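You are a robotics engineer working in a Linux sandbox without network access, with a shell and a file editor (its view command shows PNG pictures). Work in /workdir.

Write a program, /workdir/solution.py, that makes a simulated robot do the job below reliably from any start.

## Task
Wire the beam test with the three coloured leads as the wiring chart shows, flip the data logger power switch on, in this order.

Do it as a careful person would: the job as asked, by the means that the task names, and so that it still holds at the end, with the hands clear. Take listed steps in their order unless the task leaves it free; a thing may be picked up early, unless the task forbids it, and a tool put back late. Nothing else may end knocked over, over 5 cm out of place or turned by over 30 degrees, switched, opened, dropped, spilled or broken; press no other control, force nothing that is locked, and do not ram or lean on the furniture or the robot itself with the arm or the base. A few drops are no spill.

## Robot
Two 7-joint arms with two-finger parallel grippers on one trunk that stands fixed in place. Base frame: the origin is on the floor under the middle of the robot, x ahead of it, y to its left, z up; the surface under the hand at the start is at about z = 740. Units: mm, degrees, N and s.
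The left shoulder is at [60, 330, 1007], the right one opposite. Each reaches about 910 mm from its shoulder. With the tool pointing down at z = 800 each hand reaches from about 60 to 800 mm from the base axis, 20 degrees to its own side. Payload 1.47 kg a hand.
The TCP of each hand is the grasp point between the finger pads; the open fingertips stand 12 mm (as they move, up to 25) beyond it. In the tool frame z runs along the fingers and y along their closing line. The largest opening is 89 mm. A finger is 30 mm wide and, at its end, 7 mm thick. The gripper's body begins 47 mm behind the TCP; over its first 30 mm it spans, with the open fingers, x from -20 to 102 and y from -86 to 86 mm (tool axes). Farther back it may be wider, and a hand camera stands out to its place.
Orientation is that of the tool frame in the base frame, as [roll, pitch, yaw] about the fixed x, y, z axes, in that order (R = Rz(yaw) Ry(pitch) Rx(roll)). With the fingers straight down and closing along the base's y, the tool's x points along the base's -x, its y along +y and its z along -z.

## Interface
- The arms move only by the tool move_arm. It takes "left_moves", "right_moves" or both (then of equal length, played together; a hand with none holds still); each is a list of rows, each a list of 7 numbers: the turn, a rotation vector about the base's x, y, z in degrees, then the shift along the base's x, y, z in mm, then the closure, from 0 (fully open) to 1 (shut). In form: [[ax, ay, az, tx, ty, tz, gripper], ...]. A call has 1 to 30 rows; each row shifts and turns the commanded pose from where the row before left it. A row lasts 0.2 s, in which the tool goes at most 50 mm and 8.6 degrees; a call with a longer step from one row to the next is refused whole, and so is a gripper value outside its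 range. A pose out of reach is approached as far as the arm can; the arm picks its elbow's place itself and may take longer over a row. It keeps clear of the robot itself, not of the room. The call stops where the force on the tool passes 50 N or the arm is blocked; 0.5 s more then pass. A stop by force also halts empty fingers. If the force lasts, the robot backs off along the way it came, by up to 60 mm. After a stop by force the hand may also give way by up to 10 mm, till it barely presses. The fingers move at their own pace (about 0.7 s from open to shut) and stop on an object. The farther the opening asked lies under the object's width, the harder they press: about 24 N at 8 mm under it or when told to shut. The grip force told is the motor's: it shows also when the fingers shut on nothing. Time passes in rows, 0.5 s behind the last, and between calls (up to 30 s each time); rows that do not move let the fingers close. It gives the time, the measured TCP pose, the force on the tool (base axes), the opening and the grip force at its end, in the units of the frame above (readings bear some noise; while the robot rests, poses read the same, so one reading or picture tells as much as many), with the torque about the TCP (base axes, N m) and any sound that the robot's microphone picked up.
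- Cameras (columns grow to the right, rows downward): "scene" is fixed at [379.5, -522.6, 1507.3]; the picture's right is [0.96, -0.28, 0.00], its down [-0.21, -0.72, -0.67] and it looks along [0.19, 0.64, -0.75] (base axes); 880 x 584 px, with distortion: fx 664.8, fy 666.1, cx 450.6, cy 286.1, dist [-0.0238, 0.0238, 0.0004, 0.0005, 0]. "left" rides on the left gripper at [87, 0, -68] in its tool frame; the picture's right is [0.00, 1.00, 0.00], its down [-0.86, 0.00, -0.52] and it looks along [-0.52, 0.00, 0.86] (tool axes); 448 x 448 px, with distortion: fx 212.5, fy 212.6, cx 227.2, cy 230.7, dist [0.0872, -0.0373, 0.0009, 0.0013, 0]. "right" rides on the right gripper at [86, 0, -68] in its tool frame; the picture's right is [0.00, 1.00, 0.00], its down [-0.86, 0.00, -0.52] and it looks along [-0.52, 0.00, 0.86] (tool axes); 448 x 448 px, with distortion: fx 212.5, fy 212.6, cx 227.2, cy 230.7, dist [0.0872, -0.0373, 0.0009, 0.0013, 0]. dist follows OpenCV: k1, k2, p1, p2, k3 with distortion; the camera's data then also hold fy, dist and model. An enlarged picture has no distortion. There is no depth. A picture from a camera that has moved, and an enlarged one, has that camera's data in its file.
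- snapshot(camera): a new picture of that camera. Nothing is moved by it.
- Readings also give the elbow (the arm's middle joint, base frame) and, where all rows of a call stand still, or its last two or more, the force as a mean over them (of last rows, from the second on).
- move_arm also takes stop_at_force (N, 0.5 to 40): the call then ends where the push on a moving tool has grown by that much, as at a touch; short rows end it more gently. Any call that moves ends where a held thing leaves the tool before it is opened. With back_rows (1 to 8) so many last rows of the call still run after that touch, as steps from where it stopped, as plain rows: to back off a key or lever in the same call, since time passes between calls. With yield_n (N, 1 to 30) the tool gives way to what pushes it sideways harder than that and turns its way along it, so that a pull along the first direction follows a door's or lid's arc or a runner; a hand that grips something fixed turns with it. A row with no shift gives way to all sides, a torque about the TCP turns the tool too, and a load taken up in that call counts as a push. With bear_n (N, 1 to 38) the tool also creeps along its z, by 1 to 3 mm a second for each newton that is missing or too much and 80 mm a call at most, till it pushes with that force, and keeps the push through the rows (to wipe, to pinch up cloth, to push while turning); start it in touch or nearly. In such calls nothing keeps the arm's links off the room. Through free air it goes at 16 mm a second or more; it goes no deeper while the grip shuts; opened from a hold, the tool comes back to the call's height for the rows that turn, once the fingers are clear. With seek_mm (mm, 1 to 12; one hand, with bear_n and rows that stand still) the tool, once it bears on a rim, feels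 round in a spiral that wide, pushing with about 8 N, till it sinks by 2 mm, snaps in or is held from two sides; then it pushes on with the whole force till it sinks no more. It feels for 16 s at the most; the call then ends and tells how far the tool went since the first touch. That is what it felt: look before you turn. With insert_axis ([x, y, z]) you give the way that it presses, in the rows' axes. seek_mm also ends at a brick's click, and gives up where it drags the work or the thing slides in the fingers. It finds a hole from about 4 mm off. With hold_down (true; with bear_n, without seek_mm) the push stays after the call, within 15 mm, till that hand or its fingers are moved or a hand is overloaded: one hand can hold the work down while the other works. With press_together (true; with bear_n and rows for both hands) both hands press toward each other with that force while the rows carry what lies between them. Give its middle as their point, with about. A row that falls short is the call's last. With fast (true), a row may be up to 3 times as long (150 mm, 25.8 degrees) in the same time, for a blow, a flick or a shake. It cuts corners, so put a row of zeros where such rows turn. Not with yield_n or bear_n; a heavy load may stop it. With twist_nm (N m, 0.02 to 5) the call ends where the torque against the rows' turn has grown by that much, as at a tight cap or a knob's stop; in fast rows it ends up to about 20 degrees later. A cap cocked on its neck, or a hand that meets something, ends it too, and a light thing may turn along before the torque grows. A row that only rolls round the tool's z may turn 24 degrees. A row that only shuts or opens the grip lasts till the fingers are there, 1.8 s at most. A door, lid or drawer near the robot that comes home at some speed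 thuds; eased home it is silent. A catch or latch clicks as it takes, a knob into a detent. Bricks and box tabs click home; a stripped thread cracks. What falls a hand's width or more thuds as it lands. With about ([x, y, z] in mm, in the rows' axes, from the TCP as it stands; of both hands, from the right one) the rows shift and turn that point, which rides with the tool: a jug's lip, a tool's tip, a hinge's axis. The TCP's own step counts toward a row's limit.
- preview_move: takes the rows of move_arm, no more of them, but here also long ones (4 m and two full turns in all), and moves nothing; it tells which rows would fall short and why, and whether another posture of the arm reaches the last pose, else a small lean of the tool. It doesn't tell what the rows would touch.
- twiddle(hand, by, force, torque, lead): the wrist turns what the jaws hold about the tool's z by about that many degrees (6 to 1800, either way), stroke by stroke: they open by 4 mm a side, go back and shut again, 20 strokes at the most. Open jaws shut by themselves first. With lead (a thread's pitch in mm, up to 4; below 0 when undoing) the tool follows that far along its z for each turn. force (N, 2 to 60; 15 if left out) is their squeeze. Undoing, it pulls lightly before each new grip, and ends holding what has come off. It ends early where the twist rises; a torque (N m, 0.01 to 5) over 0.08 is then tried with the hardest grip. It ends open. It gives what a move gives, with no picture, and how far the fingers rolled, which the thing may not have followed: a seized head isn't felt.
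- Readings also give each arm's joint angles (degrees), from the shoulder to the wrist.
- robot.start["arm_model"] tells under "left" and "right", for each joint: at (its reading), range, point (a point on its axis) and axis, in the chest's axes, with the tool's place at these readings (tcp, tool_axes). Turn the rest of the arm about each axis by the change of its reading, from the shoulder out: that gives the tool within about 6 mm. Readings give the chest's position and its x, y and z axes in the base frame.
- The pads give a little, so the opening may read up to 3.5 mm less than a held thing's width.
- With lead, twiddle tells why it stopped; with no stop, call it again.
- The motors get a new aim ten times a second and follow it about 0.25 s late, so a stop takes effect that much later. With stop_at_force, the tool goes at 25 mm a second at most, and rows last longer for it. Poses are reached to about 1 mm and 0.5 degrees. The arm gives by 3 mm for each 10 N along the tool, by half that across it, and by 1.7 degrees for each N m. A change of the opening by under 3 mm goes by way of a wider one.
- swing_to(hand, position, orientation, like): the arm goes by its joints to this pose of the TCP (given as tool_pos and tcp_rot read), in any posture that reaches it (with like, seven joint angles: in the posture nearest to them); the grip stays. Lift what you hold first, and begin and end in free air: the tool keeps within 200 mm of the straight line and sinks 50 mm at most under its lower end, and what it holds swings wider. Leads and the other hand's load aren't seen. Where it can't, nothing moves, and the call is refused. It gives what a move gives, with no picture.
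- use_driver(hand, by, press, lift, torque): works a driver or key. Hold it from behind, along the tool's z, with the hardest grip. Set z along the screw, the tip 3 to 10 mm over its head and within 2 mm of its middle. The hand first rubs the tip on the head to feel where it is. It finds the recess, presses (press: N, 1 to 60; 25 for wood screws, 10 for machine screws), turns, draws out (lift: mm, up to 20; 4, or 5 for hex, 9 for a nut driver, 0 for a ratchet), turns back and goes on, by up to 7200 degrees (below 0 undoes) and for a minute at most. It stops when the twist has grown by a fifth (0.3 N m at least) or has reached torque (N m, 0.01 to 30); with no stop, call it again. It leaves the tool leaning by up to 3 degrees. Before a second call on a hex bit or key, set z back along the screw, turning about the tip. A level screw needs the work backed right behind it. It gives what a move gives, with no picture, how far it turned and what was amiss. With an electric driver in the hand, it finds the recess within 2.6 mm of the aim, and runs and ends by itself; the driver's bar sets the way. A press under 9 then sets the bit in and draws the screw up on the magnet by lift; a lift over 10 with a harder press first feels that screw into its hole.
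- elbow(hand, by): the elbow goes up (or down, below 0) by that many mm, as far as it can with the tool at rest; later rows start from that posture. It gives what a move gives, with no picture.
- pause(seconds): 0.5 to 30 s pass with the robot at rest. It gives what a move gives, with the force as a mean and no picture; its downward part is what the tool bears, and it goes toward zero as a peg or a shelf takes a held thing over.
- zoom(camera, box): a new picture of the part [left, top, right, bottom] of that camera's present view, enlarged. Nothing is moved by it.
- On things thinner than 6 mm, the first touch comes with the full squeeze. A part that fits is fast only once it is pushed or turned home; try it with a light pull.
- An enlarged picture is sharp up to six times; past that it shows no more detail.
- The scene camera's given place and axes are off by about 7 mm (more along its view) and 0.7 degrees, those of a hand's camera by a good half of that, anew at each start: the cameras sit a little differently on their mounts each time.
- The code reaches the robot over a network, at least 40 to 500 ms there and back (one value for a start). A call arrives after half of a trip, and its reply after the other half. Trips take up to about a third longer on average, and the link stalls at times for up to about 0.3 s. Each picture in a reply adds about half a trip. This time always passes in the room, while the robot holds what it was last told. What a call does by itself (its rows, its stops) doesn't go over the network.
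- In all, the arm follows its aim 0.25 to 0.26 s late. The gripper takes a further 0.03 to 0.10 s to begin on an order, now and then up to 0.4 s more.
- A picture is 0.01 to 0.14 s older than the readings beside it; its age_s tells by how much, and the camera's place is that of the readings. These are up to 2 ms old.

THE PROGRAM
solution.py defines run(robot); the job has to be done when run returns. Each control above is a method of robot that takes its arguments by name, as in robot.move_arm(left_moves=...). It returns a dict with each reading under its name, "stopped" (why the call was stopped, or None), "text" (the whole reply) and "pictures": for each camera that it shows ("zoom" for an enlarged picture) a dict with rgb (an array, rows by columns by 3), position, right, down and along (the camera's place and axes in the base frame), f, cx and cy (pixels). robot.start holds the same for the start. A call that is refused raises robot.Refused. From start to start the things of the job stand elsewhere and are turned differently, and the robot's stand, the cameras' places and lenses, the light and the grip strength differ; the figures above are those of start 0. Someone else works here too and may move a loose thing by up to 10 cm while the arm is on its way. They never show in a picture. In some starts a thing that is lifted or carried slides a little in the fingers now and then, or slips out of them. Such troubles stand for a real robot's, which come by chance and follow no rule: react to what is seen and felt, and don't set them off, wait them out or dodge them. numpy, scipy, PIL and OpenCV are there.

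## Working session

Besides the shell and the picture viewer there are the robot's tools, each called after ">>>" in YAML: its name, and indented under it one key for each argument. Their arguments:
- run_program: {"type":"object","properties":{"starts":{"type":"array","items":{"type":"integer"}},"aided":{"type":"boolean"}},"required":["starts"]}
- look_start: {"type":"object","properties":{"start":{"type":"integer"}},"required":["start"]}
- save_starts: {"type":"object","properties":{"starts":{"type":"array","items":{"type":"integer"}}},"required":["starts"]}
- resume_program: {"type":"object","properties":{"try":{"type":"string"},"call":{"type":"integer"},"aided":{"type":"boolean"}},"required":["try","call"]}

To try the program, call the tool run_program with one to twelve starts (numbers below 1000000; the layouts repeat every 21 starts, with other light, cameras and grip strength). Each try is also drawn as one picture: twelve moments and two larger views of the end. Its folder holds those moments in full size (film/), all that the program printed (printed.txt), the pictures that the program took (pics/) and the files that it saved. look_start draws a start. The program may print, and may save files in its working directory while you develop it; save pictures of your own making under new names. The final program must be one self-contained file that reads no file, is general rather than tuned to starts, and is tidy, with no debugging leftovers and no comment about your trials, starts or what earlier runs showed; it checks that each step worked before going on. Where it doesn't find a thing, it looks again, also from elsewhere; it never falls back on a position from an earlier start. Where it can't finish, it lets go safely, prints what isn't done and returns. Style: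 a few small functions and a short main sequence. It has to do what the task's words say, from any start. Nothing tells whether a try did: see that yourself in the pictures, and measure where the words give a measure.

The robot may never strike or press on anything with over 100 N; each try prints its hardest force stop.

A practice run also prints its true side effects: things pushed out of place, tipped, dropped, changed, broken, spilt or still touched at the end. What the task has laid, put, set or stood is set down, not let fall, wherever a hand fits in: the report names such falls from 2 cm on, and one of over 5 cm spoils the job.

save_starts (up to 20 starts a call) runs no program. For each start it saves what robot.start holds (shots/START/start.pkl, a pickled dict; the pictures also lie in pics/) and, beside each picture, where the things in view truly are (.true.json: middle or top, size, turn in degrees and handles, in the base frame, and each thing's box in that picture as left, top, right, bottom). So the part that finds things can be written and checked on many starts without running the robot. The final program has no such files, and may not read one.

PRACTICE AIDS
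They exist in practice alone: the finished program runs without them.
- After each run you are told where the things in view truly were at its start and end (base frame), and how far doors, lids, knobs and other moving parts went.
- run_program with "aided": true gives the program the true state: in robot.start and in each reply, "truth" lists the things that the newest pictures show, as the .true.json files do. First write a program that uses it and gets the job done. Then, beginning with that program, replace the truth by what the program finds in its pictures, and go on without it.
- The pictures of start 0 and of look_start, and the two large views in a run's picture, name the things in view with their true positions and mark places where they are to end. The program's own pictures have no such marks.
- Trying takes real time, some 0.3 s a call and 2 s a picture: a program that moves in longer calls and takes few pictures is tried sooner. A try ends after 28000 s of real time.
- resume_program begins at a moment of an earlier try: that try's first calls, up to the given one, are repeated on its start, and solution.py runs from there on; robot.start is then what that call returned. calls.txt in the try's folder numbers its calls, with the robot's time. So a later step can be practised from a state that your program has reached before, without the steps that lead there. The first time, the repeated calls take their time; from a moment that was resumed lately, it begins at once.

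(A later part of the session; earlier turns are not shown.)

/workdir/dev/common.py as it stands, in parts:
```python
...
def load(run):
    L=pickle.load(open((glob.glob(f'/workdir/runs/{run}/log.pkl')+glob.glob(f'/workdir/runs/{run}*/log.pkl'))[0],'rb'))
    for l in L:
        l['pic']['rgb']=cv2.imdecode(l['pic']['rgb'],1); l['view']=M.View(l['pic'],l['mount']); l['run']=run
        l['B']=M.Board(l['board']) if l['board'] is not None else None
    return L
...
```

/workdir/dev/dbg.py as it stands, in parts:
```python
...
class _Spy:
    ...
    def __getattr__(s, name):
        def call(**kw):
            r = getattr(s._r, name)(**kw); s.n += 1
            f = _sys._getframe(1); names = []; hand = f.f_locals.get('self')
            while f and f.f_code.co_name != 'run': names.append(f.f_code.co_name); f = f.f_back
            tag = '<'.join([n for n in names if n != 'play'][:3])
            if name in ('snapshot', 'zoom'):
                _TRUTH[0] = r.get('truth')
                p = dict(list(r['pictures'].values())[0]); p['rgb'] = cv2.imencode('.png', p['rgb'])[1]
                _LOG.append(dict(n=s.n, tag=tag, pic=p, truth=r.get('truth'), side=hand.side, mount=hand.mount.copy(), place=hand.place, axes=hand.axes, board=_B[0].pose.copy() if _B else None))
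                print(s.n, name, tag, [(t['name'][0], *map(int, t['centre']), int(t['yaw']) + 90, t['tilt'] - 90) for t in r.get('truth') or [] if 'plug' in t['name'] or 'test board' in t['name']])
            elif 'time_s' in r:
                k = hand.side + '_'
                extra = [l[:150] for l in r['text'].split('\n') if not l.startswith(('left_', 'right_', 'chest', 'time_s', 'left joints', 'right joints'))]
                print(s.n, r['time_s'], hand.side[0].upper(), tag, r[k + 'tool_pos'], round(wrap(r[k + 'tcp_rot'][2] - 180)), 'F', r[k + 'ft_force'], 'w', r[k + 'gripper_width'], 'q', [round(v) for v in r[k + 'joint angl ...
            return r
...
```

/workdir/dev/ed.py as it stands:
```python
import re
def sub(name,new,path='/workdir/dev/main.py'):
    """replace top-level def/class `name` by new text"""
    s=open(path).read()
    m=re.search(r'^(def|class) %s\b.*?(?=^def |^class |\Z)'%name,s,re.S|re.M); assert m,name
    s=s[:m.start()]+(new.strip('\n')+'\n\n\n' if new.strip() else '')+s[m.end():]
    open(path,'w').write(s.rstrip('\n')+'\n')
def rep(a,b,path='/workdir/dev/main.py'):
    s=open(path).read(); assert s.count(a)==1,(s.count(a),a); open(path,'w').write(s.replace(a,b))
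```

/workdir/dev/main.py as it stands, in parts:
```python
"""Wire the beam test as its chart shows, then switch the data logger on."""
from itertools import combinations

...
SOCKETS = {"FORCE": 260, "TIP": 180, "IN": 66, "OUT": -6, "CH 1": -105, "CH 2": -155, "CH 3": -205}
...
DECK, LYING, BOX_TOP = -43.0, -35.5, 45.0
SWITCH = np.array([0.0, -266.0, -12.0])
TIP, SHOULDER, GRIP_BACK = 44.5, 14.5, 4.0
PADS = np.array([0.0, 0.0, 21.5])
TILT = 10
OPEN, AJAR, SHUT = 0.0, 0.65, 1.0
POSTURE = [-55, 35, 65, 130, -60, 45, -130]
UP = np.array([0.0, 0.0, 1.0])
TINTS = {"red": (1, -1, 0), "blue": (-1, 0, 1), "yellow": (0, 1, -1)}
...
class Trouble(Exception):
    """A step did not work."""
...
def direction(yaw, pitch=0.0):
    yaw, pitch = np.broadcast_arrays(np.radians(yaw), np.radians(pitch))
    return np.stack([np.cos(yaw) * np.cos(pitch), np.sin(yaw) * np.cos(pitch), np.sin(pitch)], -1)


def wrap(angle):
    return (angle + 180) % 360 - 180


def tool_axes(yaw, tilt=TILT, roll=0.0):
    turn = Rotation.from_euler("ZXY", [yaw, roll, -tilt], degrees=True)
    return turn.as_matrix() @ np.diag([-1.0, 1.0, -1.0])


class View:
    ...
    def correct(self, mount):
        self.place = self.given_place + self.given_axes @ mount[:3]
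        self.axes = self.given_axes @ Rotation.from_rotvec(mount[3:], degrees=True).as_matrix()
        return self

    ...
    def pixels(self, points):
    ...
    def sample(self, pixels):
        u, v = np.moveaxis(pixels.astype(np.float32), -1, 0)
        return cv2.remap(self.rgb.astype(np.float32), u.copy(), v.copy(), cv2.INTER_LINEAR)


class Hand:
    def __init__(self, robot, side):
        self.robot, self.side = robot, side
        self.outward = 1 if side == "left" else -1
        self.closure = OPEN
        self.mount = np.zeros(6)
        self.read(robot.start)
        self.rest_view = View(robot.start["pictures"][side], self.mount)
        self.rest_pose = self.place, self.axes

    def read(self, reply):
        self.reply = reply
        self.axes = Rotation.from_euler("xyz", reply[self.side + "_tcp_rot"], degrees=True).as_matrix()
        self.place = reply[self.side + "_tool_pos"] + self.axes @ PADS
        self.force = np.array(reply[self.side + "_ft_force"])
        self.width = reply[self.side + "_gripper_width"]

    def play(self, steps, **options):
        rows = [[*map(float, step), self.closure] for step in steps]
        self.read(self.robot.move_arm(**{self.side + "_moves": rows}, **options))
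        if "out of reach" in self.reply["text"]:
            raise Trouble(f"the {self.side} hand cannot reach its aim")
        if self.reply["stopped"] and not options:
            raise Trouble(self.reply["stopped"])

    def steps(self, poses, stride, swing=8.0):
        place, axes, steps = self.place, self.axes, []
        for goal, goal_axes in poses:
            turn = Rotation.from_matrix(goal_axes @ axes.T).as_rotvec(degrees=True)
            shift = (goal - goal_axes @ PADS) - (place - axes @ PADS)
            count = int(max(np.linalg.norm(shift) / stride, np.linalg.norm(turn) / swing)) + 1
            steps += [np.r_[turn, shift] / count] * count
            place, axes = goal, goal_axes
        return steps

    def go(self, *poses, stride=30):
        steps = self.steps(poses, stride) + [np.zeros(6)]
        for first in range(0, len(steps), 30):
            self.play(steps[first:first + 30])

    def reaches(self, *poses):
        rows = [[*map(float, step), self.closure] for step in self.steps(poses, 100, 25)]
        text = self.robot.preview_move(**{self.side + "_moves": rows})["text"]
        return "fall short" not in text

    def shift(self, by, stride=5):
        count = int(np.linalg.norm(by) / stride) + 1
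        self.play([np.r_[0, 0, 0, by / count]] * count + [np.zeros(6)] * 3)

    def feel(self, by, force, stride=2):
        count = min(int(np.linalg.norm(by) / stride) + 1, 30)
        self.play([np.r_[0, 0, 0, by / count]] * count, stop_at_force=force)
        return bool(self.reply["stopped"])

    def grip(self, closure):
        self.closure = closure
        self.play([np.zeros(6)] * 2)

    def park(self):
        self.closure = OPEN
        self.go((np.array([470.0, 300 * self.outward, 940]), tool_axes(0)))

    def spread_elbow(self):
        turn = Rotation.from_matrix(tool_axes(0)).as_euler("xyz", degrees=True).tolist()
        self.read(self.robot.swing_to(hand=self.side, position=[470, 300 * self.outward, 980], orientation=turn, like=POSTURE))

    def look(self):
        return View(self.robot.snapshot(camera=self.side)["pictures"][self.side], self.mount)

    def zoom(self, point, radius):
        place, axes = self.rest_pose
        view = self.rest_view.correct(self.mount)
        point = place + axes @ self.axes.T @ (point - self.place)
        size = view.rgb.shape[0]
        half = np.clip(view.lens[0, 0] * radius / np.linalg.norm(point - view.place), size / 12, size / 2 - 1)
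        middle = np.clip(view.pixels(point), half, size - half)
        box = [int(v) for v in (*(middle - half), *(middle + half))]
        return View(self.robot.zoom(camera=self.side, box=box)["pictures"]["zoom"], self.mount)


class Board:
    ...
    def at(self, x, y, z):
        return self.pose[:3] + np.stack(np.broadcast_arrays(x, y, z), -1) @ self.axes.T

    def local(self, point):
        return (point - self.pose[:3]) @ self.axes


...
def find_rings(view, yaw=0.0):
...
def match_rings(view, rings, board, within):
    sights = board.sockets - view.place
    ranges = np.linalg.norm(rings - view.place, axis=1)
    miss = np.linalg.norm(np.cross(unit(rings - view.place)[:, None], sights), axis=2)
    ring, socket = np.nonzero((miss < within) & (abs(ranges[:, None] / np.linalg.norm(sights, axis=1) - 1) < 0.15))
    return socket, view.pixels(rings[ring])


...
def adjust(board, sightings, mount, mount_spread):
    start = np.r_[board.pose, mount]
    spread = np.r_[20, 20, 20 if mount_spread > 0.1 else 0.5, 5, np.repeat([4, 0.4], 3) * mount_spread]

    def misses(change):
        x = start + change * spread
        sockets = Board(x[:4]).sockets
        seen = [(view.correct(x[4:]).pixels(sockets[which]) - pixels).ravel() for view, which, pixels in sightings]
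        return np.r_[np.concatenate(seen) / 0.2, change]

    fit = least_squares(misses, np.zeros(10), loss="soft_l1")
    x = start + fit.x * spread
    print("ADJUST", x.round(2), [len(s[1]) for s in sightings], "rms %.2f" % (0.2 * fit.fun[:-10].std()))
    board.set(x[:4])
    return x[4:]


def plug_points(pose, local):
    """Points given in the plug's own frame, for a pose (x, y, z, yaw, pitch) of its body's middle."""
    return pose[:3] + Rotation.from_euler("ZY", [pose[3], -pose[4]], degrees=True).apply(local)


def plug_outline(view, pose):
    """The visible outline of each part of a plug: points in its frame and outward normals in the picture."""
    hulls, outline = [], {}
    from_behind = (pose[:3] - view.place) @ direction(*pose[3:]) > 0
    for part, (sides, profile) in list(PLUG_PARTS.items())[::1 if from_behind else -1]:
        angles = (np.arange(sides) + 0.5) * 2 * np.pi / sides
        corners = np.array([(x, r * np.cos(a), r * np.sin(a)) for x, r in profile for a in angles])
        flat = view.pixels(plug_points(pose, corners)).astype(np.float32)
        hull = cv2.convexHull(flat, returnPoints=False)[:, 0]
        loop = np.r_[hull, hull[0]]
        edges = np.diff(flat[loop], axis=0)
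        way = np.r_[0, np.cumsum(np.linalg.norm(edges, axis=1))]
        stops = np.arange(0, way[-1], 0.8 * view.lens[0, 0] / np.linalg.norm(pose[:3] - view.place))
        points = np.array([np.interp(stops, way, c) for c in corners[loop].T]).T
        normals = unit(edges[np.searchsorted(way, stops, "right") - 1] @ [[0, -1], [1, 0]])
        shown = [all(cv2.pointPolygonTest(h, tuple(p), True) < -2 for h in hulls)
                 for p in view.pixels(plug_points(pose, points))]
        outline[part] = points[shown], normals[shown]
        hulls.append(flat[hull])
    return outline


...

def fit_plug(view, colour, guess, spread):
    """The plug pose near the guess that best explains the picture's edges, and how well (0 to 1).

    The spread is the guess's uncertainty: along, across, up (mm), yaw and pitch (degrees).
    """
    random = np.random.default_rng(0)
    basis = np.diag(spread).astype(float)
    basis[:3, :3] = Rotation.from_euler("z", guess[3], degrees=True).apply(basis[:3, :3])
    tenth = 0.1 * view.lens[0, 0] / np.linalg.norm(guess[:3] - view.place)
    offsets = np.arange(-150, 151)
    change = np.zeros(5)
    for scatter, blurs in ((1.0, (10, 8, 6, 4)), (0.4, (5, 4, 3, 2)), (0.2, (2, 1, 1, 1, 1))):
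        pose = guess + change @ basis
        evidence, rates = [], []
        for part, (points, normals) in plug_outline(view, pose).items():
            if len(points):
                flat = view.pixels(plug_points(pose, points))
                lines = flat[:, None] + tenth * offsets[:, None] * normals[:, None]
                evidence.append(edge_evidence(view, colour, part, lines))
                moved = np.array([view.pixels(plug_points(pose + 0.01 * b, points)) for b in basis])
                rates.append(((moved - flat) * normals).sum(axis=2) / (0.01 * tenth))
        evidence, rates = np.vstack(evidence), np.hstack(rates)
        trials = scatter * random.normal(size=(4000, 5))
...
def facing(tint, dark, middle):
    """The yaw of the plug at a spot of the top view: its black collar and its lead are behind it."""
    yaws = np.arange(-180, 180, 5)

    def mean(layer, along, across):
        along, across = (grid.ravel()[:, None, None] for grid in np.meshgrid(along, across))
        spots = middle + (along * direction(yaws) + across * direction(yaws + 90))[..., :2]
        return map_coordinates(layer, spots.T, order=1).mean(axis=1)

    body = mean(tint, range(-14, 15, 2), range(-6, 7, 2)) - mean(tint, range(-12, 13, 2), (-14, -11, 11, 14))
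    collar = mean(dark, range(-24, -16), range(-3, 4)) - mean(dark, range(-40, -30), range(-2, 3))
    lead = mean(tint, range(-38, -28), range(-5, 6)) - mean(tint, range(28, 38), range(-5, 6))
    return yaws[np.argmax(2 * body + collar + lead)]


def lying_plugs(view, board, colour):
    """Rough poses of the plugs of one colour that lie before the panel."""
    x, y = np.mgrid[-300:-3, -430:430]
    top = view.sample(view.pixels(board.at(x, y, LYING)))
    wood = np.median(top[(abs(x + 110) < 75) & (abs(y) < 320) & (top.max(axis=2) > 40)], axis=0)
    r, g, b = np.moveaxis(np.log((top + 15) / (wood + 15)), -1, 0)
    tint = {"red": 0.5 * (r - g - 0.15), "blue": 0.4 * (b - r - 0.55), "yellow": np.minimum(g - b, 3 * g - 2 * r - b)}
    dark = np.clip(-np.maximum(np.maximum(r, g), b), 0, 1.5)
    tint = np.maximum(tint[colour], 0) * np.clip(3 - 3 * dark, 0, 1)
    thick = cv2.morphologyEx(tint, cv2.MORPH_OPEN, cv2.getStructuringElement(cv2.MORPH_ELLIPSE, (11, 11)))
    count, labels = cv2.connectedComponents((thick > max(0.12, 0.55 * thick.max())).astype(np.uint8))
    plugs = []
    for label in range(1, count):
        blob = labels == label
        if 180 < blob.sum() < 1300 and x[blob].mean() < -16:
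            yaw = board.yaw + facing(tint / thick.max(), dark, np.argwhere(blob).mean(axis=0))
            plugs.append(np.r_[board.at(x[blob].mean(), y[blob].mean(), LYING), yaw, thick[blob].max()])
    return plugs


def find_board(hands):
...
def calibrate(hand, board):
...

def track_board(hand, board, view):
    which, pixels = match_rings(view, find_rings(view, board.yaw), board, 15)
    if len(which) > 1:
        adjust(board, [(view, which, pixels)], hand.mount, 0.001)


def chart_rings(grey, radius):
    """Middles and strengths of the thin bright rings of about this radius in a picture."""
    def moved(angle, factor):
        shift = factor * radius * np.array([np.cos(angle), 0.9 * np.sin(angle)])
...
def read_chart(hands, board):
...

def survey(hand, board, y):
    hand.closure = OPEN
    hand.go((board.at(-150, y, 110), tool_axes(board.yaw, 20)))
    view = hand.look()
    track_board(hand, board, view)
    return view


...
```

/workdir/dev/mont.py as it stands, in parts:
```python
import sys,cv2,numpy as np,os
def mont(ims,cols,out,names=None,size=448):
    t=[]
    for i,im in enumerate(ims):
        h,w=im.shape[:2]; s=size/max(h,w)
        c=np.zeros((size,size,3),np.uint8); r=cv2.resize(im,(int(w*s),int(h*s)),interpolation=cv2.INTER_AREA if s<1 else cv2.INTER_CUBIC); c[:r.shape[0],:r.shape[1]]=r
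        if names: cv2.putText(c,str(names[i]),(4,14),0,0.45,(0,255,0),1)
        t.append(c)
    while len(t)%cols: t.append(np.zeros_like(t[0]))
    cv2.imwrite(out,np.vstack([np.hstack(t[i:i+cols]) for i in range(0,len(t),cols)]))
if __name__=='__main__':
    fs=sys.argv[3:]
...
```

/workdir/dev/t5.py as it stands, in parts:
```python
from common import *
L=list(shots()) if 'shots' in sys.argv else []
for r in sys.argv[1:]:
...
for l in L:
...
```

View /tmp/m.png

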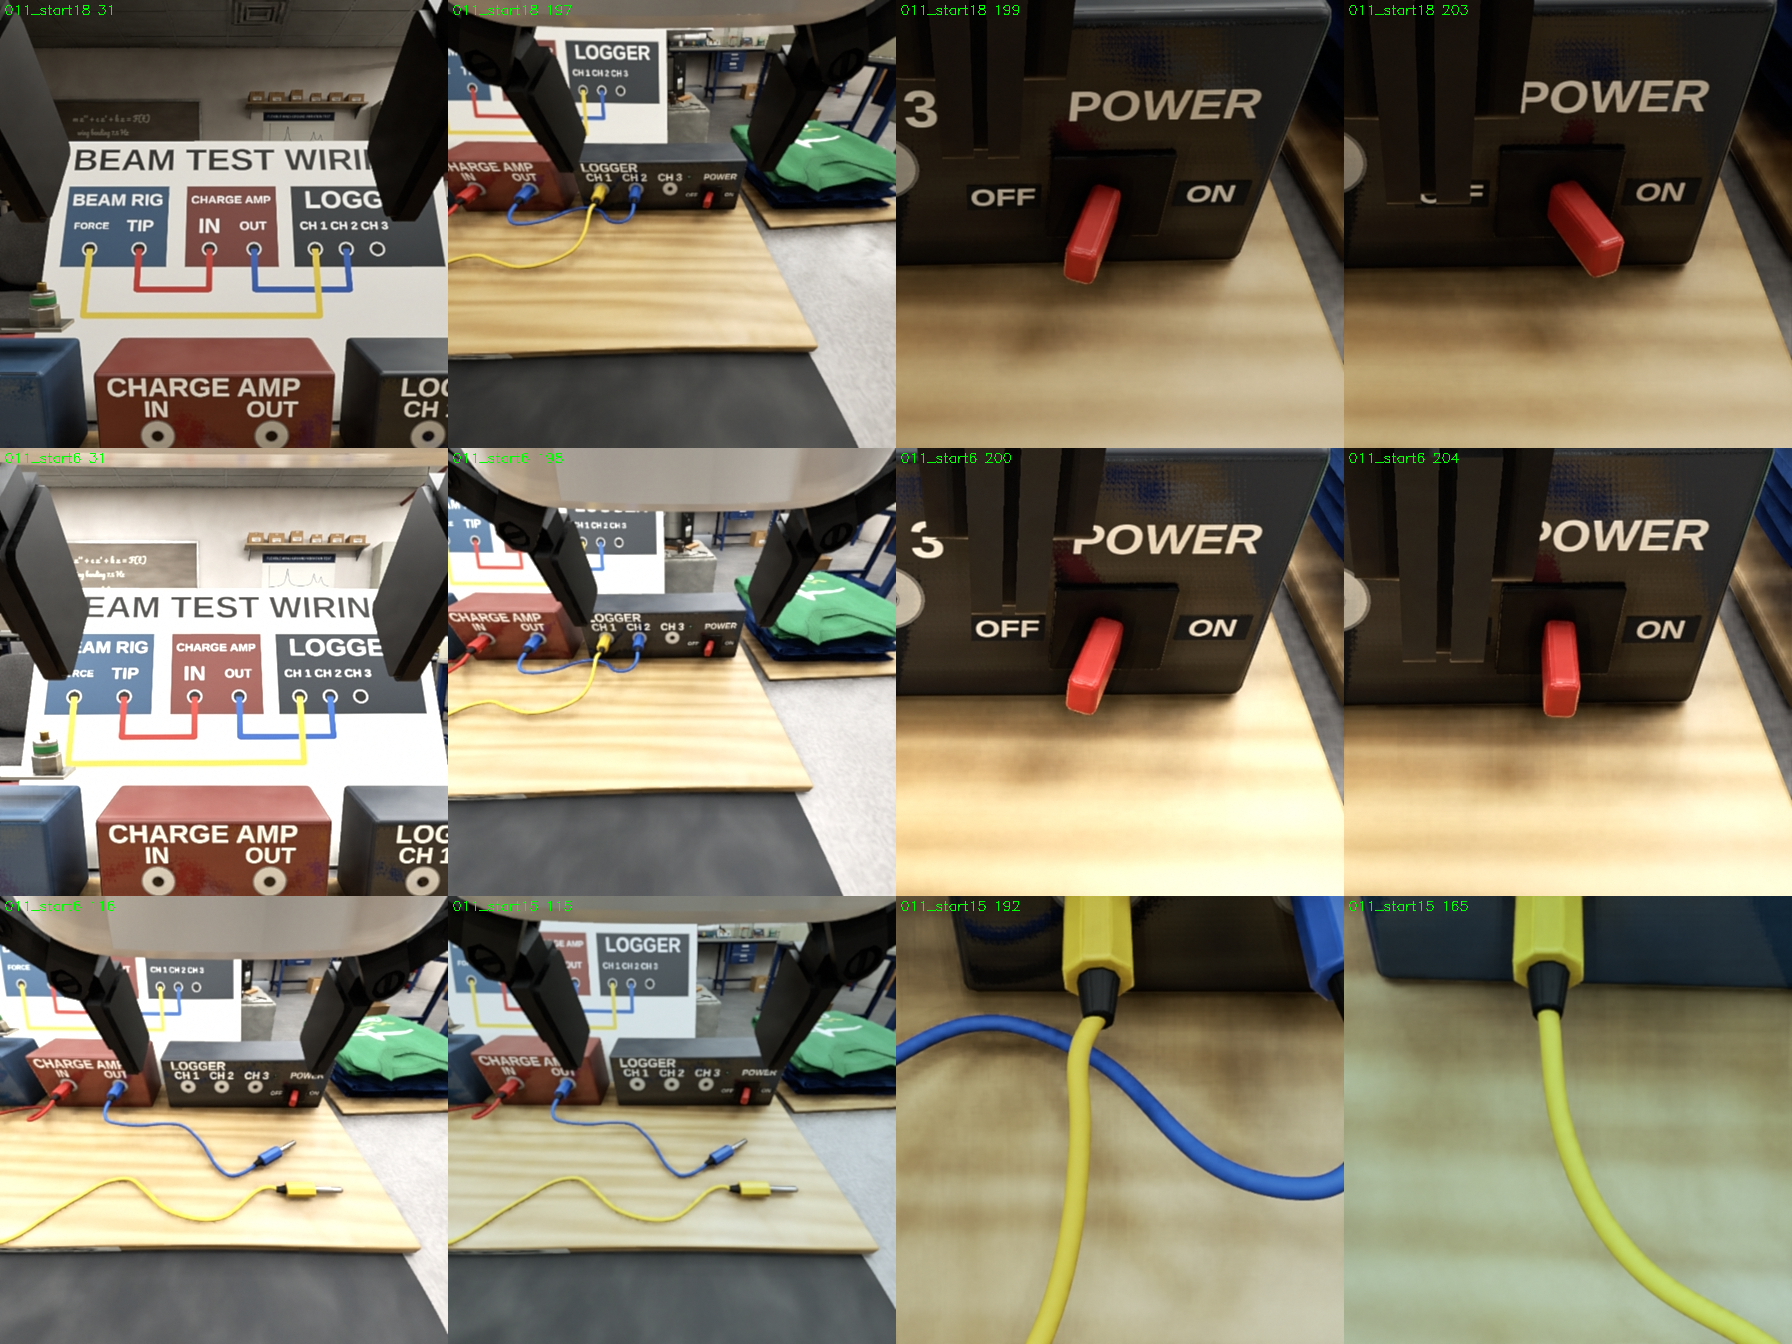

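```bash
cd /workdir/dev; cp main.py main_v1.py; python - <<'E'
from ed import *
sub('lying_plugs','''
def standing_out(layer, least, most):
    """What rises above its surroundings in a top view and is between so many mm wide."""
    narrow, wide = (cv2.morphologyEx(layer, cv2.MORPH_OPEN, cv2.getStructuringElement(cv2.MORPH_ELLIPSE, (size, size)))
                    for size in (least, most))
    return narrow - wide


def lying_plugs(view, board, colour):
    """Rough poses of what may be plugs of one colour lying before the panel."""
    x, y = np.mgrid[-320:-3, -450:450]
    top = np.log(view.sample(view.pixels(board.at(x, y, LYING))) + 15)
    tint = top @ TINTS[colour]
    dark = standing_out(-top.max(axis=2), 1, 25)
    bodies = standing_out(tint, 11, 25)
    score = cv2.GaussianBlur(bodies, (0, 0), 6)
    peaks = np.argwhere((score == cv2.dilate(score, np.ones((25, 25)))) & (score > max(0.08, 0.4 * score.max())))
    plugs = []
    for peak in map(tuple, peaks[np.argsort(-score[tuple(peaks.T)])[:4]]):
        yaw = board.yaw + facing(standing_out(tint, 1, 25) / bodies.max(), dark, peak)
        plugs.append(np.r_[board.at(x[peak], y[peak], LYING), yaw, score[peak]])
    return plugs
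''')
E
R="011_start1 011_start4 011_start6 011_start15 011_start18 011_start20"; python t5.py $R 010 > /tmp/o; grep -c false /tmp/o; grep false /tmp/o | awk '{print $5,$NF}' | sort | uniq -c | tr '\n' ';'; echo; grep -v false /tmp/o | tail -30; grep false /tmp/o | head -30
```

```text
229
      1 blue 0.09;      1 blue 0.14;      2 blue 0.15;      1 blue 0.17;      2 blue 0.18;      6 blue 0.19;      2 blue 0.2;      2 blue 0.21;      3 blue 0.22;      1 blue 0.23;      6 blue 0.24;      4 blue 0.25;      5 blue 0.26;      3 blue 0.27;      5 blue 0.28;      1 blue 0.29;      4 blue 0.3;      2 blue 0.31;      7 blue 0.32;      3 blue 0.33;      2 blue 0.34;      3 blue 0.35;      2 blue 0.36;      3 blue 0.38;      3 blue 0.39;      3 blue 0.4;      2 blue 0.41;      2 blue 0.42;      1 blue 0.43;      3 blue 0.45;      3 blue 0.5;      1 blue 0.51;      2 blue 0.53;      2 blue 0.55;      1 blue 0.58;      1 blue 0.62;      2 blue 0.63;      1 blue 0.68;      1 blue 0.78;      1 red 0.08;      1 red 0.09;      1 red 0.1;      2 red 0.11;      2 red 0.13;      5 red 0.14;      2 red 0.15;      5 red 0.16;      3 red 0.17;      4 red 0.18;      2 red 0.19;      6 red 0.2;      4 red 0.21;      1 red 0.22;      2 red 0.23;      1 red 0.24;      3 red 0.25;      6 red 0.26;      3 red 0.27;      1 red 0.29;      1 red 0.31;      2 red 0.32;      1 red 0.33;      1 red 0.34;      1 red 0.35;      2 red 0.4;      1 red 0.41;      2 red 0.42;      1 red 0.43;      5 yellow 0.08;      9 yellow 0.09;      8 yellow 0.1;      4 yellow 0.11;      3 yellow 0.12;      3 yellow 0.13;      5 yellow 0.14;      3 yellow 0.15;      5 yellow 0.16;      4 yellow 0.17;      2 yellow 0.18;      2 yellow 0.19;      2 yellow 0.2;      1 yellow 0.29;      1 yellow 0.31;      1 yellow 0.37;      1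 yellow 0.4;      1 yellow 0.43;      2 yellow 0.52;      1 yellow 0.62;
red 21 [[ 0.35  0.4   5.5  10.5  10.95]
 [ 0.07  1.03  1.89  2.82  4.04]
 [ 0.36  0.38  0.48  0.61  0.64]]
blue 28 [[ 0.94  0.98  2.53  4.32  5.27]
 [ 0.03  0.05  1.21  3.55 10.63]
 [ 0.35  0.36  0.78  0.94  0.98]]
yellow 38 [[ 0.91  1.06  2.28  5.38  9.22]
 [ 0.04  0.09  3.42 10.33 16.4 ]
 [ 0.13  0.24  0.34  0.39  0.41]]
0.2039258317882512
false 011_start1 61 left blue [-174.    84.   -35.5] -59.97400861219154 0.27
false 011_start1 61 left blue [-106.   236.   -35.5] 40.02599138780846 0.27
false 011_start1 61 left blue [-175.    25.   -35.5] -49.97400861219154 0.15
false 011_start1 87 left red [ -4.  190.  -35.5] 88.16623615588263 0.34
false 011_start1 87 left red [ -4.   91.  -35.5] -66.83376384411737 0.14
false 011_start1 87 left blue [-176.  -127.   -35.5] -91.83376384411737 0.53
false 011_start1 87 left yellow [-146.  -210.   -35.5] 133.16623615588264 0.1
false 011_start1 115 right red [-16.  110.  -35.5] -24.37157607934322 0.4
false 011_start1 115 right red [ -4.  150.  -35.5] 75.62842392065677 0.27
false 011_start1 115 right blue [-182.  -145.   -35.5] -89.37157607934323 0.32
false 011_start1 115 right blue [ -4.   18.  -35.5] 25.62842392065678 0.28
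false 011_start1 115 right yellow [  -4.  -450.   -35.5] -69.37157607934323 0.17
false 011_start1 142 left red [ -4.  -60.  -35.5] -19.58205328987073 0.26
false 011_start1 142 left red [ -4.  102.  -35.5] 55.41794671012927 0.17
false 011_start1 142 left red [-26.  156.  -35.5] 100.41794671012927 0.13
false 011_start1 142 left blue [-12.  -50.  -35.5] 35.41794671012927 0.3
false 011_start1 142 left blue [ -4.   98.  -35.5] 75.41794671012927 0.19
false 011_start1 142 left blue [ -4.  158.  -35.5] -24.58205328987073 0.19
false 011_start1 142 left blue [-181.    83.   -35.5] 50.41794671012927 0.19
false 011_start1 142 left yellow [ -4.  -59.  -35.5] -4.5820532898707285 0.4
false 011_start1 170 right red [ -4.  162.  -35.5] -67.76237783120561 0.26
false 011_start1 170 right red [ -4.  106.  -35.5] -17.762377831205615 0.18
false 011_start1 170 right blue [ -4.  -97.  -35.5] -92.76237783120561 0.63
false 011_start1 170 right blue [ -4.  -63.  -35.5] 87.23762216879439 0.55
false 011_start1 170 right blue [  -4.  -163.   -35.5] -37.76237783120562 0.4
false 011_start1 170 right blue [-26.  -29.  -35.5] 117.23762216879439 0.28
false 011_start1 196 right red [ -4.    6.  -35.5] 85.8091532852445 0.18
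false 011_start1 196 right red [ -4.  114.  -35.5] 40.80915328524451 0.14
false 011_start1 196 right red [  -4.  -124.   -35.5] -84.1908467147555 0.11
false 011_start1 196 right red [ -4.  -96.  -35.5] -84.1908467147555 0.08
```

```bash
cd /workdir/dev; python - <<'E'
from ed import *
sub('lying_plugs','''
def lying_plugs(view, board, colour):
    """Rough poses of what may be plugs of one colour lying before the panel."""
    x, y = np.mgrid[-320:0, -450:450]
    top = np.log(view.sample(view.pixels(board.at(x, y, LYING))) + 15)
    tint = top @ TINTS[colour]
    deck = (abs(x + 110) < 75) & (abs(y - board.local(view.place)[1]) < 120)
    tint = np.maximum(tint, np.median(tint[deck]))
    bodies, leads, dark = standing_out(tint, 11, 25), standing_out(tint, 1, 25), standing_out(-top.max(axis=2), 1, 25)
    score = cv2.GaussianBlur(bodies, (0, 0), 6)
    score *= (score == cv2.dilate(score, np.ones((25, 25)))) & (x < -20)
    peaks = np.argwhere(score > max(0.08, 0.4 * score.max()))
    return [np.r_[board.at(x[i, j], y[i, j], LYING), board.yaw + facing(leads / score[i, j], dark, (i, j)), 0]
            for i, j in sorted(peaks, key=lambda peak: -score[tuple(peak)])[:4]]
''')
rep("2 * body + collar + lead","2 * body + 1.5 * collar + lead")
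E
R="011_start1 011_start4 011_start6 011_start15 011_start18 011_start20"; python t5.py $R 010 > /tmp/o; grep false /tmp/o | awk '{print $5}' | sort | uniq -c | tr '\n' ';'; echo; grep -v false /tmp/o | tail -30;  python t5.py shots > /tmp/o; grep false /tmp/o | awk '{print $5}' | sort | uniq -c | tr '\n' ';'; echo; grep -v false /tmp/o | tail -30;
```

```text
     19 blue;     10 red;     20 yellow;
red 21 [[ 0.35  0.4   5.5  10.5  10.95]
 [ 0.07  1.03  1.89  2.82  4.04]
 [ 0.    0.    0.    0.    0.  ]]
blue 28 [[ 0.94  0.98  2.53  4.04  4.2 ]
 [ 0.03  0.05  1.21  3.55 10.63]
 [ 0.    0.    0.    0.    0.  ]]
yellow 36 [[ 0.16  0.97  2.28  4.94  5.94]
 [ 0.04  0.09  3.85  9.99 10.75]
 [ 0.    0.    0.    0.    0.  ]]
0.16472891723217606
      2 blue;      3 red;      7 yellow;
yaw 2 None right red [ 624.  128.  759. -145.    0.] [631.5 116.3 759.  -52.    0. ]
missed 5 None right blue [-69.5 -51.3 -35.5] [316.1 269.3]
missed 7 None left red [-69.5 288.7 -35.5] [ 94.6 268.6]
missed 10 None left red [-69.5 288.7 -35.5] [ 97.4 264.3]
missed 10 None right blue [-69.5 -51.3 -35.5] [300.8 269. ]
missed 12 None left red [-60.6 288.8 -35.5] [133.2 301.7]
missed 15 None left red [-69.5 288.7 -35.5] [322.8 250.3]
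missed 15 None left yellow [-145.   235.5  -35.5] [303.3 218. ]
missed 42 None left red [-69.5 288.7 -35.5] [319.5 271.5]
missed 42 None left yellow [-145.   235.5  -35.5] [302.2 245.4]
red 67 [[ 0.6   1.51  4.14 13.27 14.73]
 [ 0.    1.    2.    7.   93.  ]
 [ 0.    0.    0.    0.    0.  ]]
blue 86 [[ 0.54  1.26  4.53 11.88 13.44]
 [ 1.    2.    3.   12.   12.  ]
 [ 0.    0.    0.    0.    0.  ]]
yellow 72 [[ 0.5   1.67  5.27 11.25 13.37]
 [ 0.    0.    4.5   5.45 10.  ]
 [ 0.    0.    0.    0.    0.  ]]
0.166504497329394
numpy/_core/fromnumeric.py:3860: RuntimeWarning: Mean of empty slice.
  return _methods._mean(a, axis=axis, dtype=dtype,
numpy/_core/_methods.py:144: RuntimeWarning: invalid value encountered in scalar divide
  ret = ret.dtype.type(ret / rcount)
```

```bash
cd /workdir/dev; python - <<'E'
from ed import *
import re
sub('Hand','''
class Hand:
    """One arm with its gripper and camera. Its place is the point between the fingertips."""

    def __init__(self, robot, side):
        self.robot, self.side = robot, side
        self.outward = 1 if side == "left" else -1
        self.closure, self.holding = OPEN, False
        self.mount = np.zeros(6)
        self.read(robot.start)
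        self.rest_view = View(robot.start["pictures"][side], self.mount)
        self.rest_pose = self.place, self.axes

    def call(self, control, **arguments):
        try:
            return getattr(self.robot, control)(**arguments)
        except self.robot.Refused as refusal:
            raise Trouble(str(refusal)) from refusal

    def read(self, reply):
        self.reply = reply
        self.axes = Rotation.from_euler("xyz", reply[self.side + "_tcp_rot"], degrees=True).as_matrix()
        self.place = reply[self.side + "_tool_pos"] + self.axes @ PADS
        self.force = np.array(reply[self.side + "_ft_force"])
        self.width = reply[self.side + "_gripper_width"]

    def rows(self, steps):
        return {self.side + "_moves": [[*map(float, step), self.closure] for step in steps]}

    def play(self, steps, **options):
        self.read(self.call("move_arm", **self.rows(steps), **options))
        held, self.holding = self.holding, self.closure == SHUT and self.width > 10
        if held and self.closure == SHUT and not self.holding:
            raise Trouble("the plug slipped out of the fingers")
        if "out of reach" in self.reply["text"]:
            raise Trouble(f"the {self.side} hand cannot reach its aim")
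        if self.reply["stopped"] and not options:
            raise Trouble(self.reply["stopped"])

    def steps(self, poses, stride, swing=8.0):
        place, axes, steps = self.place, self.axes, []
        for goal, goal_axes in poses:
            turn = Rotation.from_matrix(goal_axes @ axes.T).as_rotvec(degrees=True)
            shift = (goal - goal_axes @ PADS) - (place - axes @ PADS)
            count = int(max(np.linalg.norm(shift) / stride, np.linalg.norm(turn) / swing)) + 1
            steps += [np.r_[turn, shift] / count] * count
            place, axes = goal, goal_axes
        return steps

    def go(self, *poses, stride=30):
        steps = self.steps(poses, stride) + [np.zeros(6)] * 2
        for first in range(0, len(steps), 30):
            self.play(steps[first:first + 30])

    def reaches(self, *poses):
        return "fall short" not in self.call("preview_move", **self.rows(self.steps(poses, 100, 25)))["text"]

    def shift(self, by):
        count = int(np.linalg.norm(by) / 5) + 1
        self.play([np.r_[0, 0, 0, by / count]] * count + [np.zeros(6)] * 3)

    def feel(self, by, force, stride=2):
        """Shift slowly until the push on the hand has grown by that force."""
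        count = min(int(np.linalg.norm(by) / stride) + 1, 30)
        self.play([np.r_[0, 0, 0, by / count]] * count, stop_at_force=force)

    def grip(self, closure):
        self.closure = closure
        self.play([np.zeros(6)] * 2)

    def park(self):
        self.go((np.r_[self.place[:2], max(self.place[2], 900)], self.axes),
                (np.array([470.0, 300 * self.outward, 940]), tool_axes(0)))

    def spread_elbow(self):
        turn = Rotation.from_matrix(tool_axes(0)).as_euler("xyz", degrees=True).tolist()
        self.read(self.call("swing_to", hand=self.side, position=[470, 300 * self.outward, 980], orientation=turn,
                            like=ELBOW_OUT))

    def look(self):
        return View(self.call("snapshot", camera=self.side)["pictures"][self.side], self.mount)

    def zoom(self, point, radius):
        place, axes = self.rest_pose
        view = self.rest_view.correct(self.mount)
        point = place + axes @ self.axes.T @ (point - self.place)
        size = view.rgb.shape[0]
        half = np.clip(view.lens[0, 0] * radius / np.linalg.norm(point - view.place), size / 12, size / 2 - 1)
        middle = np.clip(view.pixels(point), half, size - half)
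        box = [int(v) for v in (*(middle - half), *(middle + half))]
        return View(self.call("zoom", camera=self.side, box=box)["pictures"]["zoom"], self.mount)
''')
rep("POSTURE =","ELBOW_OUT =")
rep("OPEN, AJAR, SHUT = 0.0, 0.65, 1.0","OPEN, AJAR, LOOSE, SHUT = 0.0, 0.65, 0.72, 1.0")
rep('''def plug_outline(view, pose):''','''def plug_outline(view, board, pose):''')
rep('''        shown = [all(cv2.pointPolygonTest(h, tuple(p), True) < -2 for h in hulls)
                 for p in view.pixels(plug_points(pose, points))]
''','''        places = plug_points(pose, points)
        shown = np.array([all(cv2.pointPolygonTest(h, tuple(p), True) < -2 for h in hulls) for p in view.pixels(places)])
        if part == "pin":
            shown &= board.local(places)[:, 0] < 0
''')
rep("def fit_plug(view, colour, guess, spread):","def fit_plug(view, board, colour, guess, spread):")
rep("plug_outline(view, pose).items()","plug_outline(view, board, pose).items()")
s=open('main.py').read(); s=s[:s.index('def survey(')]; open('main.py','w').write(s+'''
def survey(hand, board, y, x=-150):
    """A view of the deck before the panel."""
    hand.closure = OPEN
    hand.go((board.at(x, np.clip(y, -220, 220), 110), tool_axes(board.yaw, 20)))
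    view = hand.look()
    track_board(hand, board, view)
    return view


def work_order(hands, board, wiring):
    """Short leads first, so that none is buried; of each lead first the end that lies nearest to its socket."""
    views = []
    for hand in hands:
        views.append(survey(hand, board, 150 * hand.outward))
        hand.park()
    jobs = []
    for colour, sockets in sorted(wiring.items(), key=lambda lead: np.ptp([SOCKETS[name] for name in lead[1]])):
        ends = [board.local(plug[:3])[1] for view in views for plug in lying_plugs(view, board, colour)]
        sockets = sorted(sockets, key=lambda name: min((abs(y - SOCKETS[name]) for y in ends), default=0))
        jobs += [(colour, name) for name in sockets]
    return jobs


def close_look(hand, board, colour, guesses, spread, radius):
    """The pose of the plug of that colour near one of the guesses, or None if there is none."""
    view = hand.zoom(plug_points(guesses[0], [6, 0, 0]), radius)
    fits = [fit_plug(view, board, colour, guess, np.multiply(spread, widen)) for guess in guesses for widen in (1, 2.5)]
    plug, quality = max(fits, key=lambda fit: fit[1])
    print("FIT", colour, board.local(plug[:3]).round(1), plug.round(1), np.round([f[1] for f in fits], 2))
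    return plug if quality > 0.36 else None


def grasp_pose(plug, axes, height=0):
    return plug_points(plug, [-GRIP_BACK, 0, 0]) + height * UP, axes


def grasp_axes(hand, board, plug):
    """Tool axes, within the wrist's reach and clear of the boxes, for gripping a lying plug, or None."""
    x = board.local(grasp_pose(plug, None)[0])[0]
    for slant in (0, 8, 16, 24, 32, -16, -32):
        yaw = plug[3] + slant * hand.outward
        ahead, aside, _ = direction(yaw - board.yaw)
        roll = -10 * np.sign(aside) * (x + 8 * ahead + GRIPPER_HALF_WIDTH * abs(aside) > 6)
        further = tool_axes(yaw - 4 * hand.outward, TILT, roll)
        if hand.reaches(grasp_pose(plug, further, 90), grasp_pose(plug, further)):
            return tool_axes(yaw, TILT, roll)
    return None


def find_plug(hand, board, colour, y):
    """The lying plug of that colour nearest to the socket at y that the hand can take, with the axes for it."""
    for aside, x in ((0, -150), (100, -170), (-100, -170), (0, -250), (-200, -200)):
        rough = lying_plugs(survey(hand, board, y + aside * hand.outward, x), board, colour)
        for guess in sorted(rough, key=lambda pose: abs(board.local(pose[:3])[1] - y)):
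            plug = close_look(hand, board, colour, [guess, guess + [0, 0, 0, 180, 0]], [6, 4, 1, 8, 1], 55)
            if plug is not None and board.local(plug_points(plug, [TIP, 0, 0]))[0] < 4:
                axes = grasp_axes(hand, board, plug)
                if axes is not None:
                    return plug, axes
    raise Trouble(f"no free {colour} plug was found within reach")


def pick(hand, board, colour, y):
    """Take a lying plug and carry it before the socket at y."""
    first, axes = find_plug(hand, board, colour, y)
    hand.closure = AJAR
    hand.go(grasp_pose(first, axes, 100), grasp_pose(first, axes, 55))
    plug = close_look(hand, board, colour, [first], [3, 3, 1.5, 4, 2], 50)
    if plug is None:
        raise Trouble("the plug is no longer where it lay")
    axes = Rotation.from_euler("z", plug[3] - first[3], degrees=True).as_matrix() @ axes
    hand.go(grasp_pose(plug, axes, 18), stride=15)
    hand.feel(grasp_pose(plug, axes, -5)[0] - hand.place, 3)
    print("TOUCH", board.local(hand.place).round(1))
    hand.shift(1.5 * UP)
    hand.grip(SHUT)
    if not 11 < hand.width < 21:
        raise Trouble("the fingers did not shut on the plug")
    halfway = board.at(-105, (board.local(hand.place)[1] + y) / 2, 4), tool_axes(board.yaw + wrap(plug[3] - board.yaw) / 2)
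    hand.go((hand.place + 38 * UP, hand.axes), halfway, (board.at(-100, y, 2), tool_axes(board.yaw)), stride=15)


def aim(hand, board, plug, y, depth):
    """Point the held plug into the socket at y with its tip at that depth. Gives the tip's offset from the hand."""
    turn = Rotation.from_rotvec(np.cross(direction(*plug[3:]), board.inward)).as_matrix()
    tip = turn @ (plug_points(plug, [TIP, 0, 0]) - hand.place)
    hand.go((board.at(depth, y, 0) - tip, turn @ hand.axes), stride=12)
    return tip


def start_pin(hand, board, colour, y):
    """Set the held plug's pin into the mouth of the socket at y. Gives the tip's offset from the hand."""
    for aside, up in ((0, 0), (0, 0), (0, 2), (0, -2), (2, 0), (-2, 0)):
        track_board(hand, board, hand.look())
        nominal = np.r_[hand.place + GRIP_BACK * board.inward, board.yaw, 0]
        plug = close_look(hand, board, colour, [nominal], [3, 1, 2, 2, 6], 36)
        if plug is None or abs(plug[4]) > 20 or np.linalg.norm(plug[:3] - nominal[:3]) > 12:
            raise Trouble("the plug sits badly in the fingers")
        tip = aim(hand, board, plug, y, -12)
        hand.feel(board.at(-4, y + aside, up) - tip - hand.place, 5, 4)
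        hand.feel(board.at(14, y + aside, up) - tip - hand.place, 5)
        print("DEPTH", board.local(hand.place + tip).round(1))
        if board.local(hand.place + tip)[0] > 8:
            return tip
        hand.go((hand.place - 20 * board.inward, hand.axes), (board.at(-100, y, 2), tool_axes(board.yaw)), stride=12)
    raise Trouble("the pin does not enter the socket")


def regrip(hand, board, plug, y):
    """Take hold of a plug that is only partly in the socket at y. Gives the tip's offset from the hand."""
    axes = tool_axes(plug[3])
    hand.closure = LOOSE
    hand.go(grasp_pose(plug, axes, 25), stride=15)
    hand.feel(grasp_pose(plug, axes, -1)[0] - hand.place, 4)
    hand.grip(SHUT)
    if not hand.holding:
        raise Trouble("the fingers did not shut on the plug")
    return aim(hand, board, plug, y, board.local(plug[:3])[0] + TIP)


def steady(hand, board, y):
    """Hold the loose board with shut fingers on the top of a box, clear of the socket at y."""
    spot = board.at(25, 75 if hand.side == "left" else -10 if y > 170 else min(-110, y - 200), BOX_TOP)
    axes = tool_axes(board.yaw - 15 * hand.outward, 25)
    hand.closure = SHUT
    hand.go((spot + 70 * UP - 30 * board.inward, axes), (spot + 18 * UP, axes))
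    hand.feel(-25 * UP, 4, 3)
    for _ in range(2):
        hand.shift((hand.force - 25 * UP - 7 * board.inward) * [0.3, 0.3, 0.6])


def push_home(hand, helper, board, y, tip):
    """Push the started plug in till it snaps, while the other hand holds the board, and let go of both."""
    steady(helper, board, y)
    hand.feel((TIP - SHOULDER + 6 - board.local(hand.place + tip)[0]) * board.inward, 25)
    if "snap" not in hand.reply["text"]:
        hand.feel(4 * board.inward, 10, 1)
    print("DEPTH", board.local(hand.place + tip).round(1))
    hand.shift(0.35 * (hand.force @ board.inward) * board.inward)
    if board.local(hand.place + tip)[0] < 16:
        raise Trouble("the plug does not go in")
    hand.grip(LOOSE)
    hand.go((hand.place + 45 * UP - 10 * board.inward, hand.axes), stride=15)
    helper.park()


def plug_in_socket(hand, board, colour, socket):
    """The pose of the plug of that colour in the socket, or None."""
    y = SOCKETS[socket]
    hand.closure = AJAR
    hand.go((board.at(-60, y, 60), tool_axes(board.yaw)))
    if socket in track_board(hand, board, hand.look()):
        return None
    guesses = [np.r_[board.at(-SHOULDER - gap, y, 0), board.yaw, 0] for gap in (0, 14)]
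    return close_look(hand, board, colour, guesses, [4, 1, 0.3, 1, 1.5], 42)


def let_go(hand, board):
    """Lay down what the hand holds and take the hand clear."""
    with suppress(Trouble):
        if hand.holding:
            x, _, z = board.local(hand.place)
            hand.feel(min(-100 - x, -1) * board.inward, 30, 5)
            hand.feel((DECK - 12 - z) * UP, 3, 3)
    with suppress(Trouble):
        hand.grip(AJAR)
    with suppress(Trouble):
        hand.park()
        hand.spread_elbow()


def connect(hands, board, colour, socket):
    """Work until a plug of that colour is seen fully seated in the socket. Tells whether there was work to do."""
    y = SOCKETS[socket]
    hand, helper = hands if y > -50 else hands[::-1]
    for attempt in range(ATTEMPTS):
        print("=====", colour, socket, attempt)
        try:
            if helper.place[0] > 500:
                helper.park()
            plug = plug_in_socket(hand, board, colour, socket)
            if plug is None:
                pick(hand, board, colour, y)
                push_home(hand, helper, board, y, start_pin(hand, board, colour, y))
            elif board.local(plug[:3])[0] < -SHOULDER - 2:
                push_home(hand, helper, board, y, regrip(hand, board, plug, y))
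            else:
                return attempt > 0
        except Trouble as trouble:
            print(f"{colour} lead to {socket}: {trouble}")
            let_go(hand, board)
            let_go(helper, board)
    raise Trouble(f"the {colour} lead is not seated in {socket}")


def lever_angle(hand, board):
    """How far the power switch's red lever points toward ON, in degrees from straight out."""
    hand.closure = OPEN
    hand.go((board.at(*SWITCH + [-60, 15, 72]), tool_axes(board.yaw)))
    track_board(hand, board, hand.look())
    view = hand.zoom(board.at(*SWITCH), 50)
    angles = np.arange(-45, 46)
    spots = board.at(*SWITCH) - np.arange(17, 23)[:, None, None] * direction(board.yaw + angles)
    red = (np.log(view.sample(view.pixels(spots)) + 15) @ TINTS["red"]).mean(axis=0)
    if np.ptp(red) < 0.3:
        raise Trouble("the switch's lever was not found")
    print("LEVER", angles[red > (red.min() + red.max()) / 2].mean(), red.min(), red.max())
    return angles[red > (red.min() + red.max()) / 2].mean()


def switch_on(hand, board):
    """Push the lever over with the side of the shut fingers until it is seen at ON."""
    for attempt in range(ATTEMPTS):
        try:
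            if lever_angle(hand, board) > 17:
                return
            axes = tool_axes(board.yaw)
            beside = board.at(*SWITCH + [-27, 34, -5])
            hand.closure = SHUT
            hand.go((beside + 60 * UP, axes))
            hand.go((beside, axes), stride=10)
            hand.feel(-(32 + attempt) * board.leftward, 6, 1.5)
            hand.go((hand.place - 22 * board.inward + 3 * board.leftward, axes),
                    (beside - 22 * board.inward + 70 * UP, axes), stride=10)
        except Trouble as trouble:
            print(f"power switch: {trouble}")
            let_go(hand, board)
    raise Trouble("the lever is not at ON")


def locate_board(hands):
    for hand in hands:
        hand.spread_elbow()
    board = find_board(hands)
    for hand in hands:
        calibrate(hand, board)
        hand.park()
    return board


def wire(hands, board):
    """Make every connection of the chart, and go over them again until all are found seated."""
    jobs = work_order(hands, board, read_chart(hands[::-1], board))
    for _ in range(4):
        if not any([connect(hands, board, *job) for job in jobs]):
            return
        jobs.sort(key=lambda job: -SOCKETS[job[1]])
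    raise Trouble("the plugs do not stay in their sockets")


def run(robot):
    hands = Hand(robot, "left"), Hand(robot, "right")
    undone = "the wiring and the power switch"
    try:
        board = locate_board(hands)
        wire(hands, board)
        undone = "the power switch"
        switch_on(hands[1], board)
    except Trouble as trouble:
        print(f"Not done: {undone}, since {trouble}.")
    for hand in hands:
        with suppress(Trouble):
            hand.park()
''')
rep("from itertools import combinations","from contextlib import suppress\nfrom itertools import combinations")
rep("TILT = 10\n","TILT = 10\nGRIPPER_HALF_WIDTH = 86\nATTEMPTS = 8\n")
sub('track_board','''
def track_board(hand, board, view):
    """Follow the loose board by the free sockets in the view. Gives their names."""
    rings = find_rings(view, board.yaw)
    which, pixels = match_rings(view, rings, board, 15)
    if len(which):
        adjust(board, [(view, which, pixels)], hand.mount, 0.001)
    return [list(SOCKETS)[index] for index in which]
''')
rep("spread = np.r_[20, 20, 20 if mount_spread > 0.1 else 0.5, 5,","spread = np.r_[20, 20, 20 if mount_spread > 0.1 else 0.1, 3,")
s=open('dbg.py').read()
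s=s.replace("print(s.n, name, tag, [(t['name'][0], *map(int, t['centre']), int(t['yaw']) + 90, t['tilt'] - 90) for t in r.get('truth') or [] if 'plug' in t['name'] or 'test board' in t['name']])",
"print(s.n, name, tag, *['%s(%d %d %d %d %d)' % (t['name'][0] if 'plug' in t['name'] else 'B', *t['centre'], wrap(t['yaw'] + 90), t['tilt'] - 90) for t in r.get('truth') or [] if 'plug' in t['name'] or 'test board' in t['name']])")
open('dbg.py','w').write(s)
E
cat main.py dbg.py > ../solution.py; cd ..; python -c "import solution"; python -m pyflakes solution.py 2>&1 | head
cd dev; cat > t6.py <<'E'
from common import *
rng=np.random.default_rng(1); E={}
for r in sys.argv[1:]:
  for l in load(r):
    if not l['tag'].startswith('zoom') or 'chart' in l['tag'] or 'switch' in l['tag'] or not plugs(l['truth']): continue
    c,p=min(plugs(l['truth']),key=lambda q:np.linalg.norm(q[1][:3]-l['place'])); v=l['view']
    d=np.linalg.norm(p[:3]-l['place'])
    if d>90: continue
    kind='held' if d<20 else 'lying' if p[2]<780 else 'in'
    B=l['B'] if kind!='in' else M.Board([*(M.plug_points(p,[14.5,0,0])),p[3]])
    spread={'held':[3,1,2,2,6],'lying':[6,4,1,8,1],'in':[4,1,.3,1,1.5]}[kind]
    def best(c,g): return max([M.fit_plug(v,B,c,g,np.multiply(spread,w)) for w in (1,2.5)],key=lambda f:f[1])
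    f,q=best(c,p); R=M.Rotation.from_euler('z',-p[3],degrees=True)
    other={'red':'blue','blue':'yellow','yellow':'red'}[c]
    E.setdefault(kind,[]).append(np.r_[R.apply(f[:3]-p[:3]),f[3:]-p[3:],R.apply(M.plug_points(f,[44.5,0,0])-M.plug_points(p,[44.5,0,0])),100*q,100*best(c,p+[0,0,0,180,0])[1],100*best(other,p)[1],100*best(c,np.r_[M.plug_points(p,[-55,0,0]),p[3:]])[1]])
for k in E: print(k,len(E[k])); print(np.percentile(E[k],[0,10,50,90,100],axis=0))
E
OMP_NUM_THREADS=1 python t6.py 011_start1 011_start4 011_start6 011_start15 011_start18 011_start20
```

```text
python3.13: No module named pyflakes
lying 36
[[-1.9 -0.8 -2.  -0.5 -2.1 -1.9 -0.7 -2.3 53.6 40.7 21.9 13.5]
 [-0.1 -0.4 -0.6 -0.4 -1.2 -0.2 -0.4 -1.1 56.  41.8 22.6 13.9]
 [ 0.5  0.2  0.1  0.1 -0.8  0.5  0.2 -0.4 61.2 53.  27.1 15.5]
 [ 1.6  0.6  1.4  0.4 -0.4  1.6  0.8  0.2 66.3 57.2 30.1 17.2]
 [ 2.8  0.9  3.7  0.7 -0.2  2.8  1.1  2.1 68.  58.6 30.9 17.8]]
held 36
[[-0.8 -0.7 -1.3 -0.6 -0.7 -0.8 -0.7 -1.3 48.6 28.  27.5 10.4]
 [ 0.1 -0.3 -0.4 -0.4 -0.4  0.1 -0.3 -0.3 50.4 33.7 29.  11.4]
 [ 0.7  0.2  0.3  0.1 -0.   0.7  0.3  0.4 55.7 38.  32.1 13. ]
 [ 1.8  1.1  1.1  0.7  0.4  1.8  1.1  1.1 60.4 44.6 44.  16.4]
 [ 2.6  1.4  1.7  1.3  0.6  2.6  1.5  1.6 63.7 48.  45.2 19. ]]
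in 36
[[-1.2 -0.9 -0.3 -0.6 -3.7 -1.2 -0.6 -1.7 39.  29.4 19.8 12.8]
 [-0.9 -0.2  0.  -0.1 -2.6 -0.9 -0.3 -1.2 44.7 31.8 21.8 13.2]
 [-0.3  0.3  1.   0.2 -2.1 -0.3  0.5 -0.7 64.  47.5 25.2 17.3]
 [ 0.8  1.   1.4  0.7  0.2  0.8  1.1  0.8 71.3 55.  30.6 21.7]
 [ 1.9  1.4  1.5  0.9  0.9  1.9  1.7  1.7 76.  56.8 39.  26.9]]
```

```bash
cd /workdir/dev; python - <<'E'
from ed import *
rep('''    return plug if quality > 0.36 else None
''','''    body = np.log(view.sample(view.pixels(plug_points(plug, [[-8, 0, 0], [0, 0, 0]])[None])) + 15).mean(axis=(0, 1))
    return plug if quality > 0.36 and colour == max(TINTS, key=lambda name: body @ TINTS[name]) else None
''')
E
cat main.py dbg.py > ../solution.py
```

```text
(no output)
```

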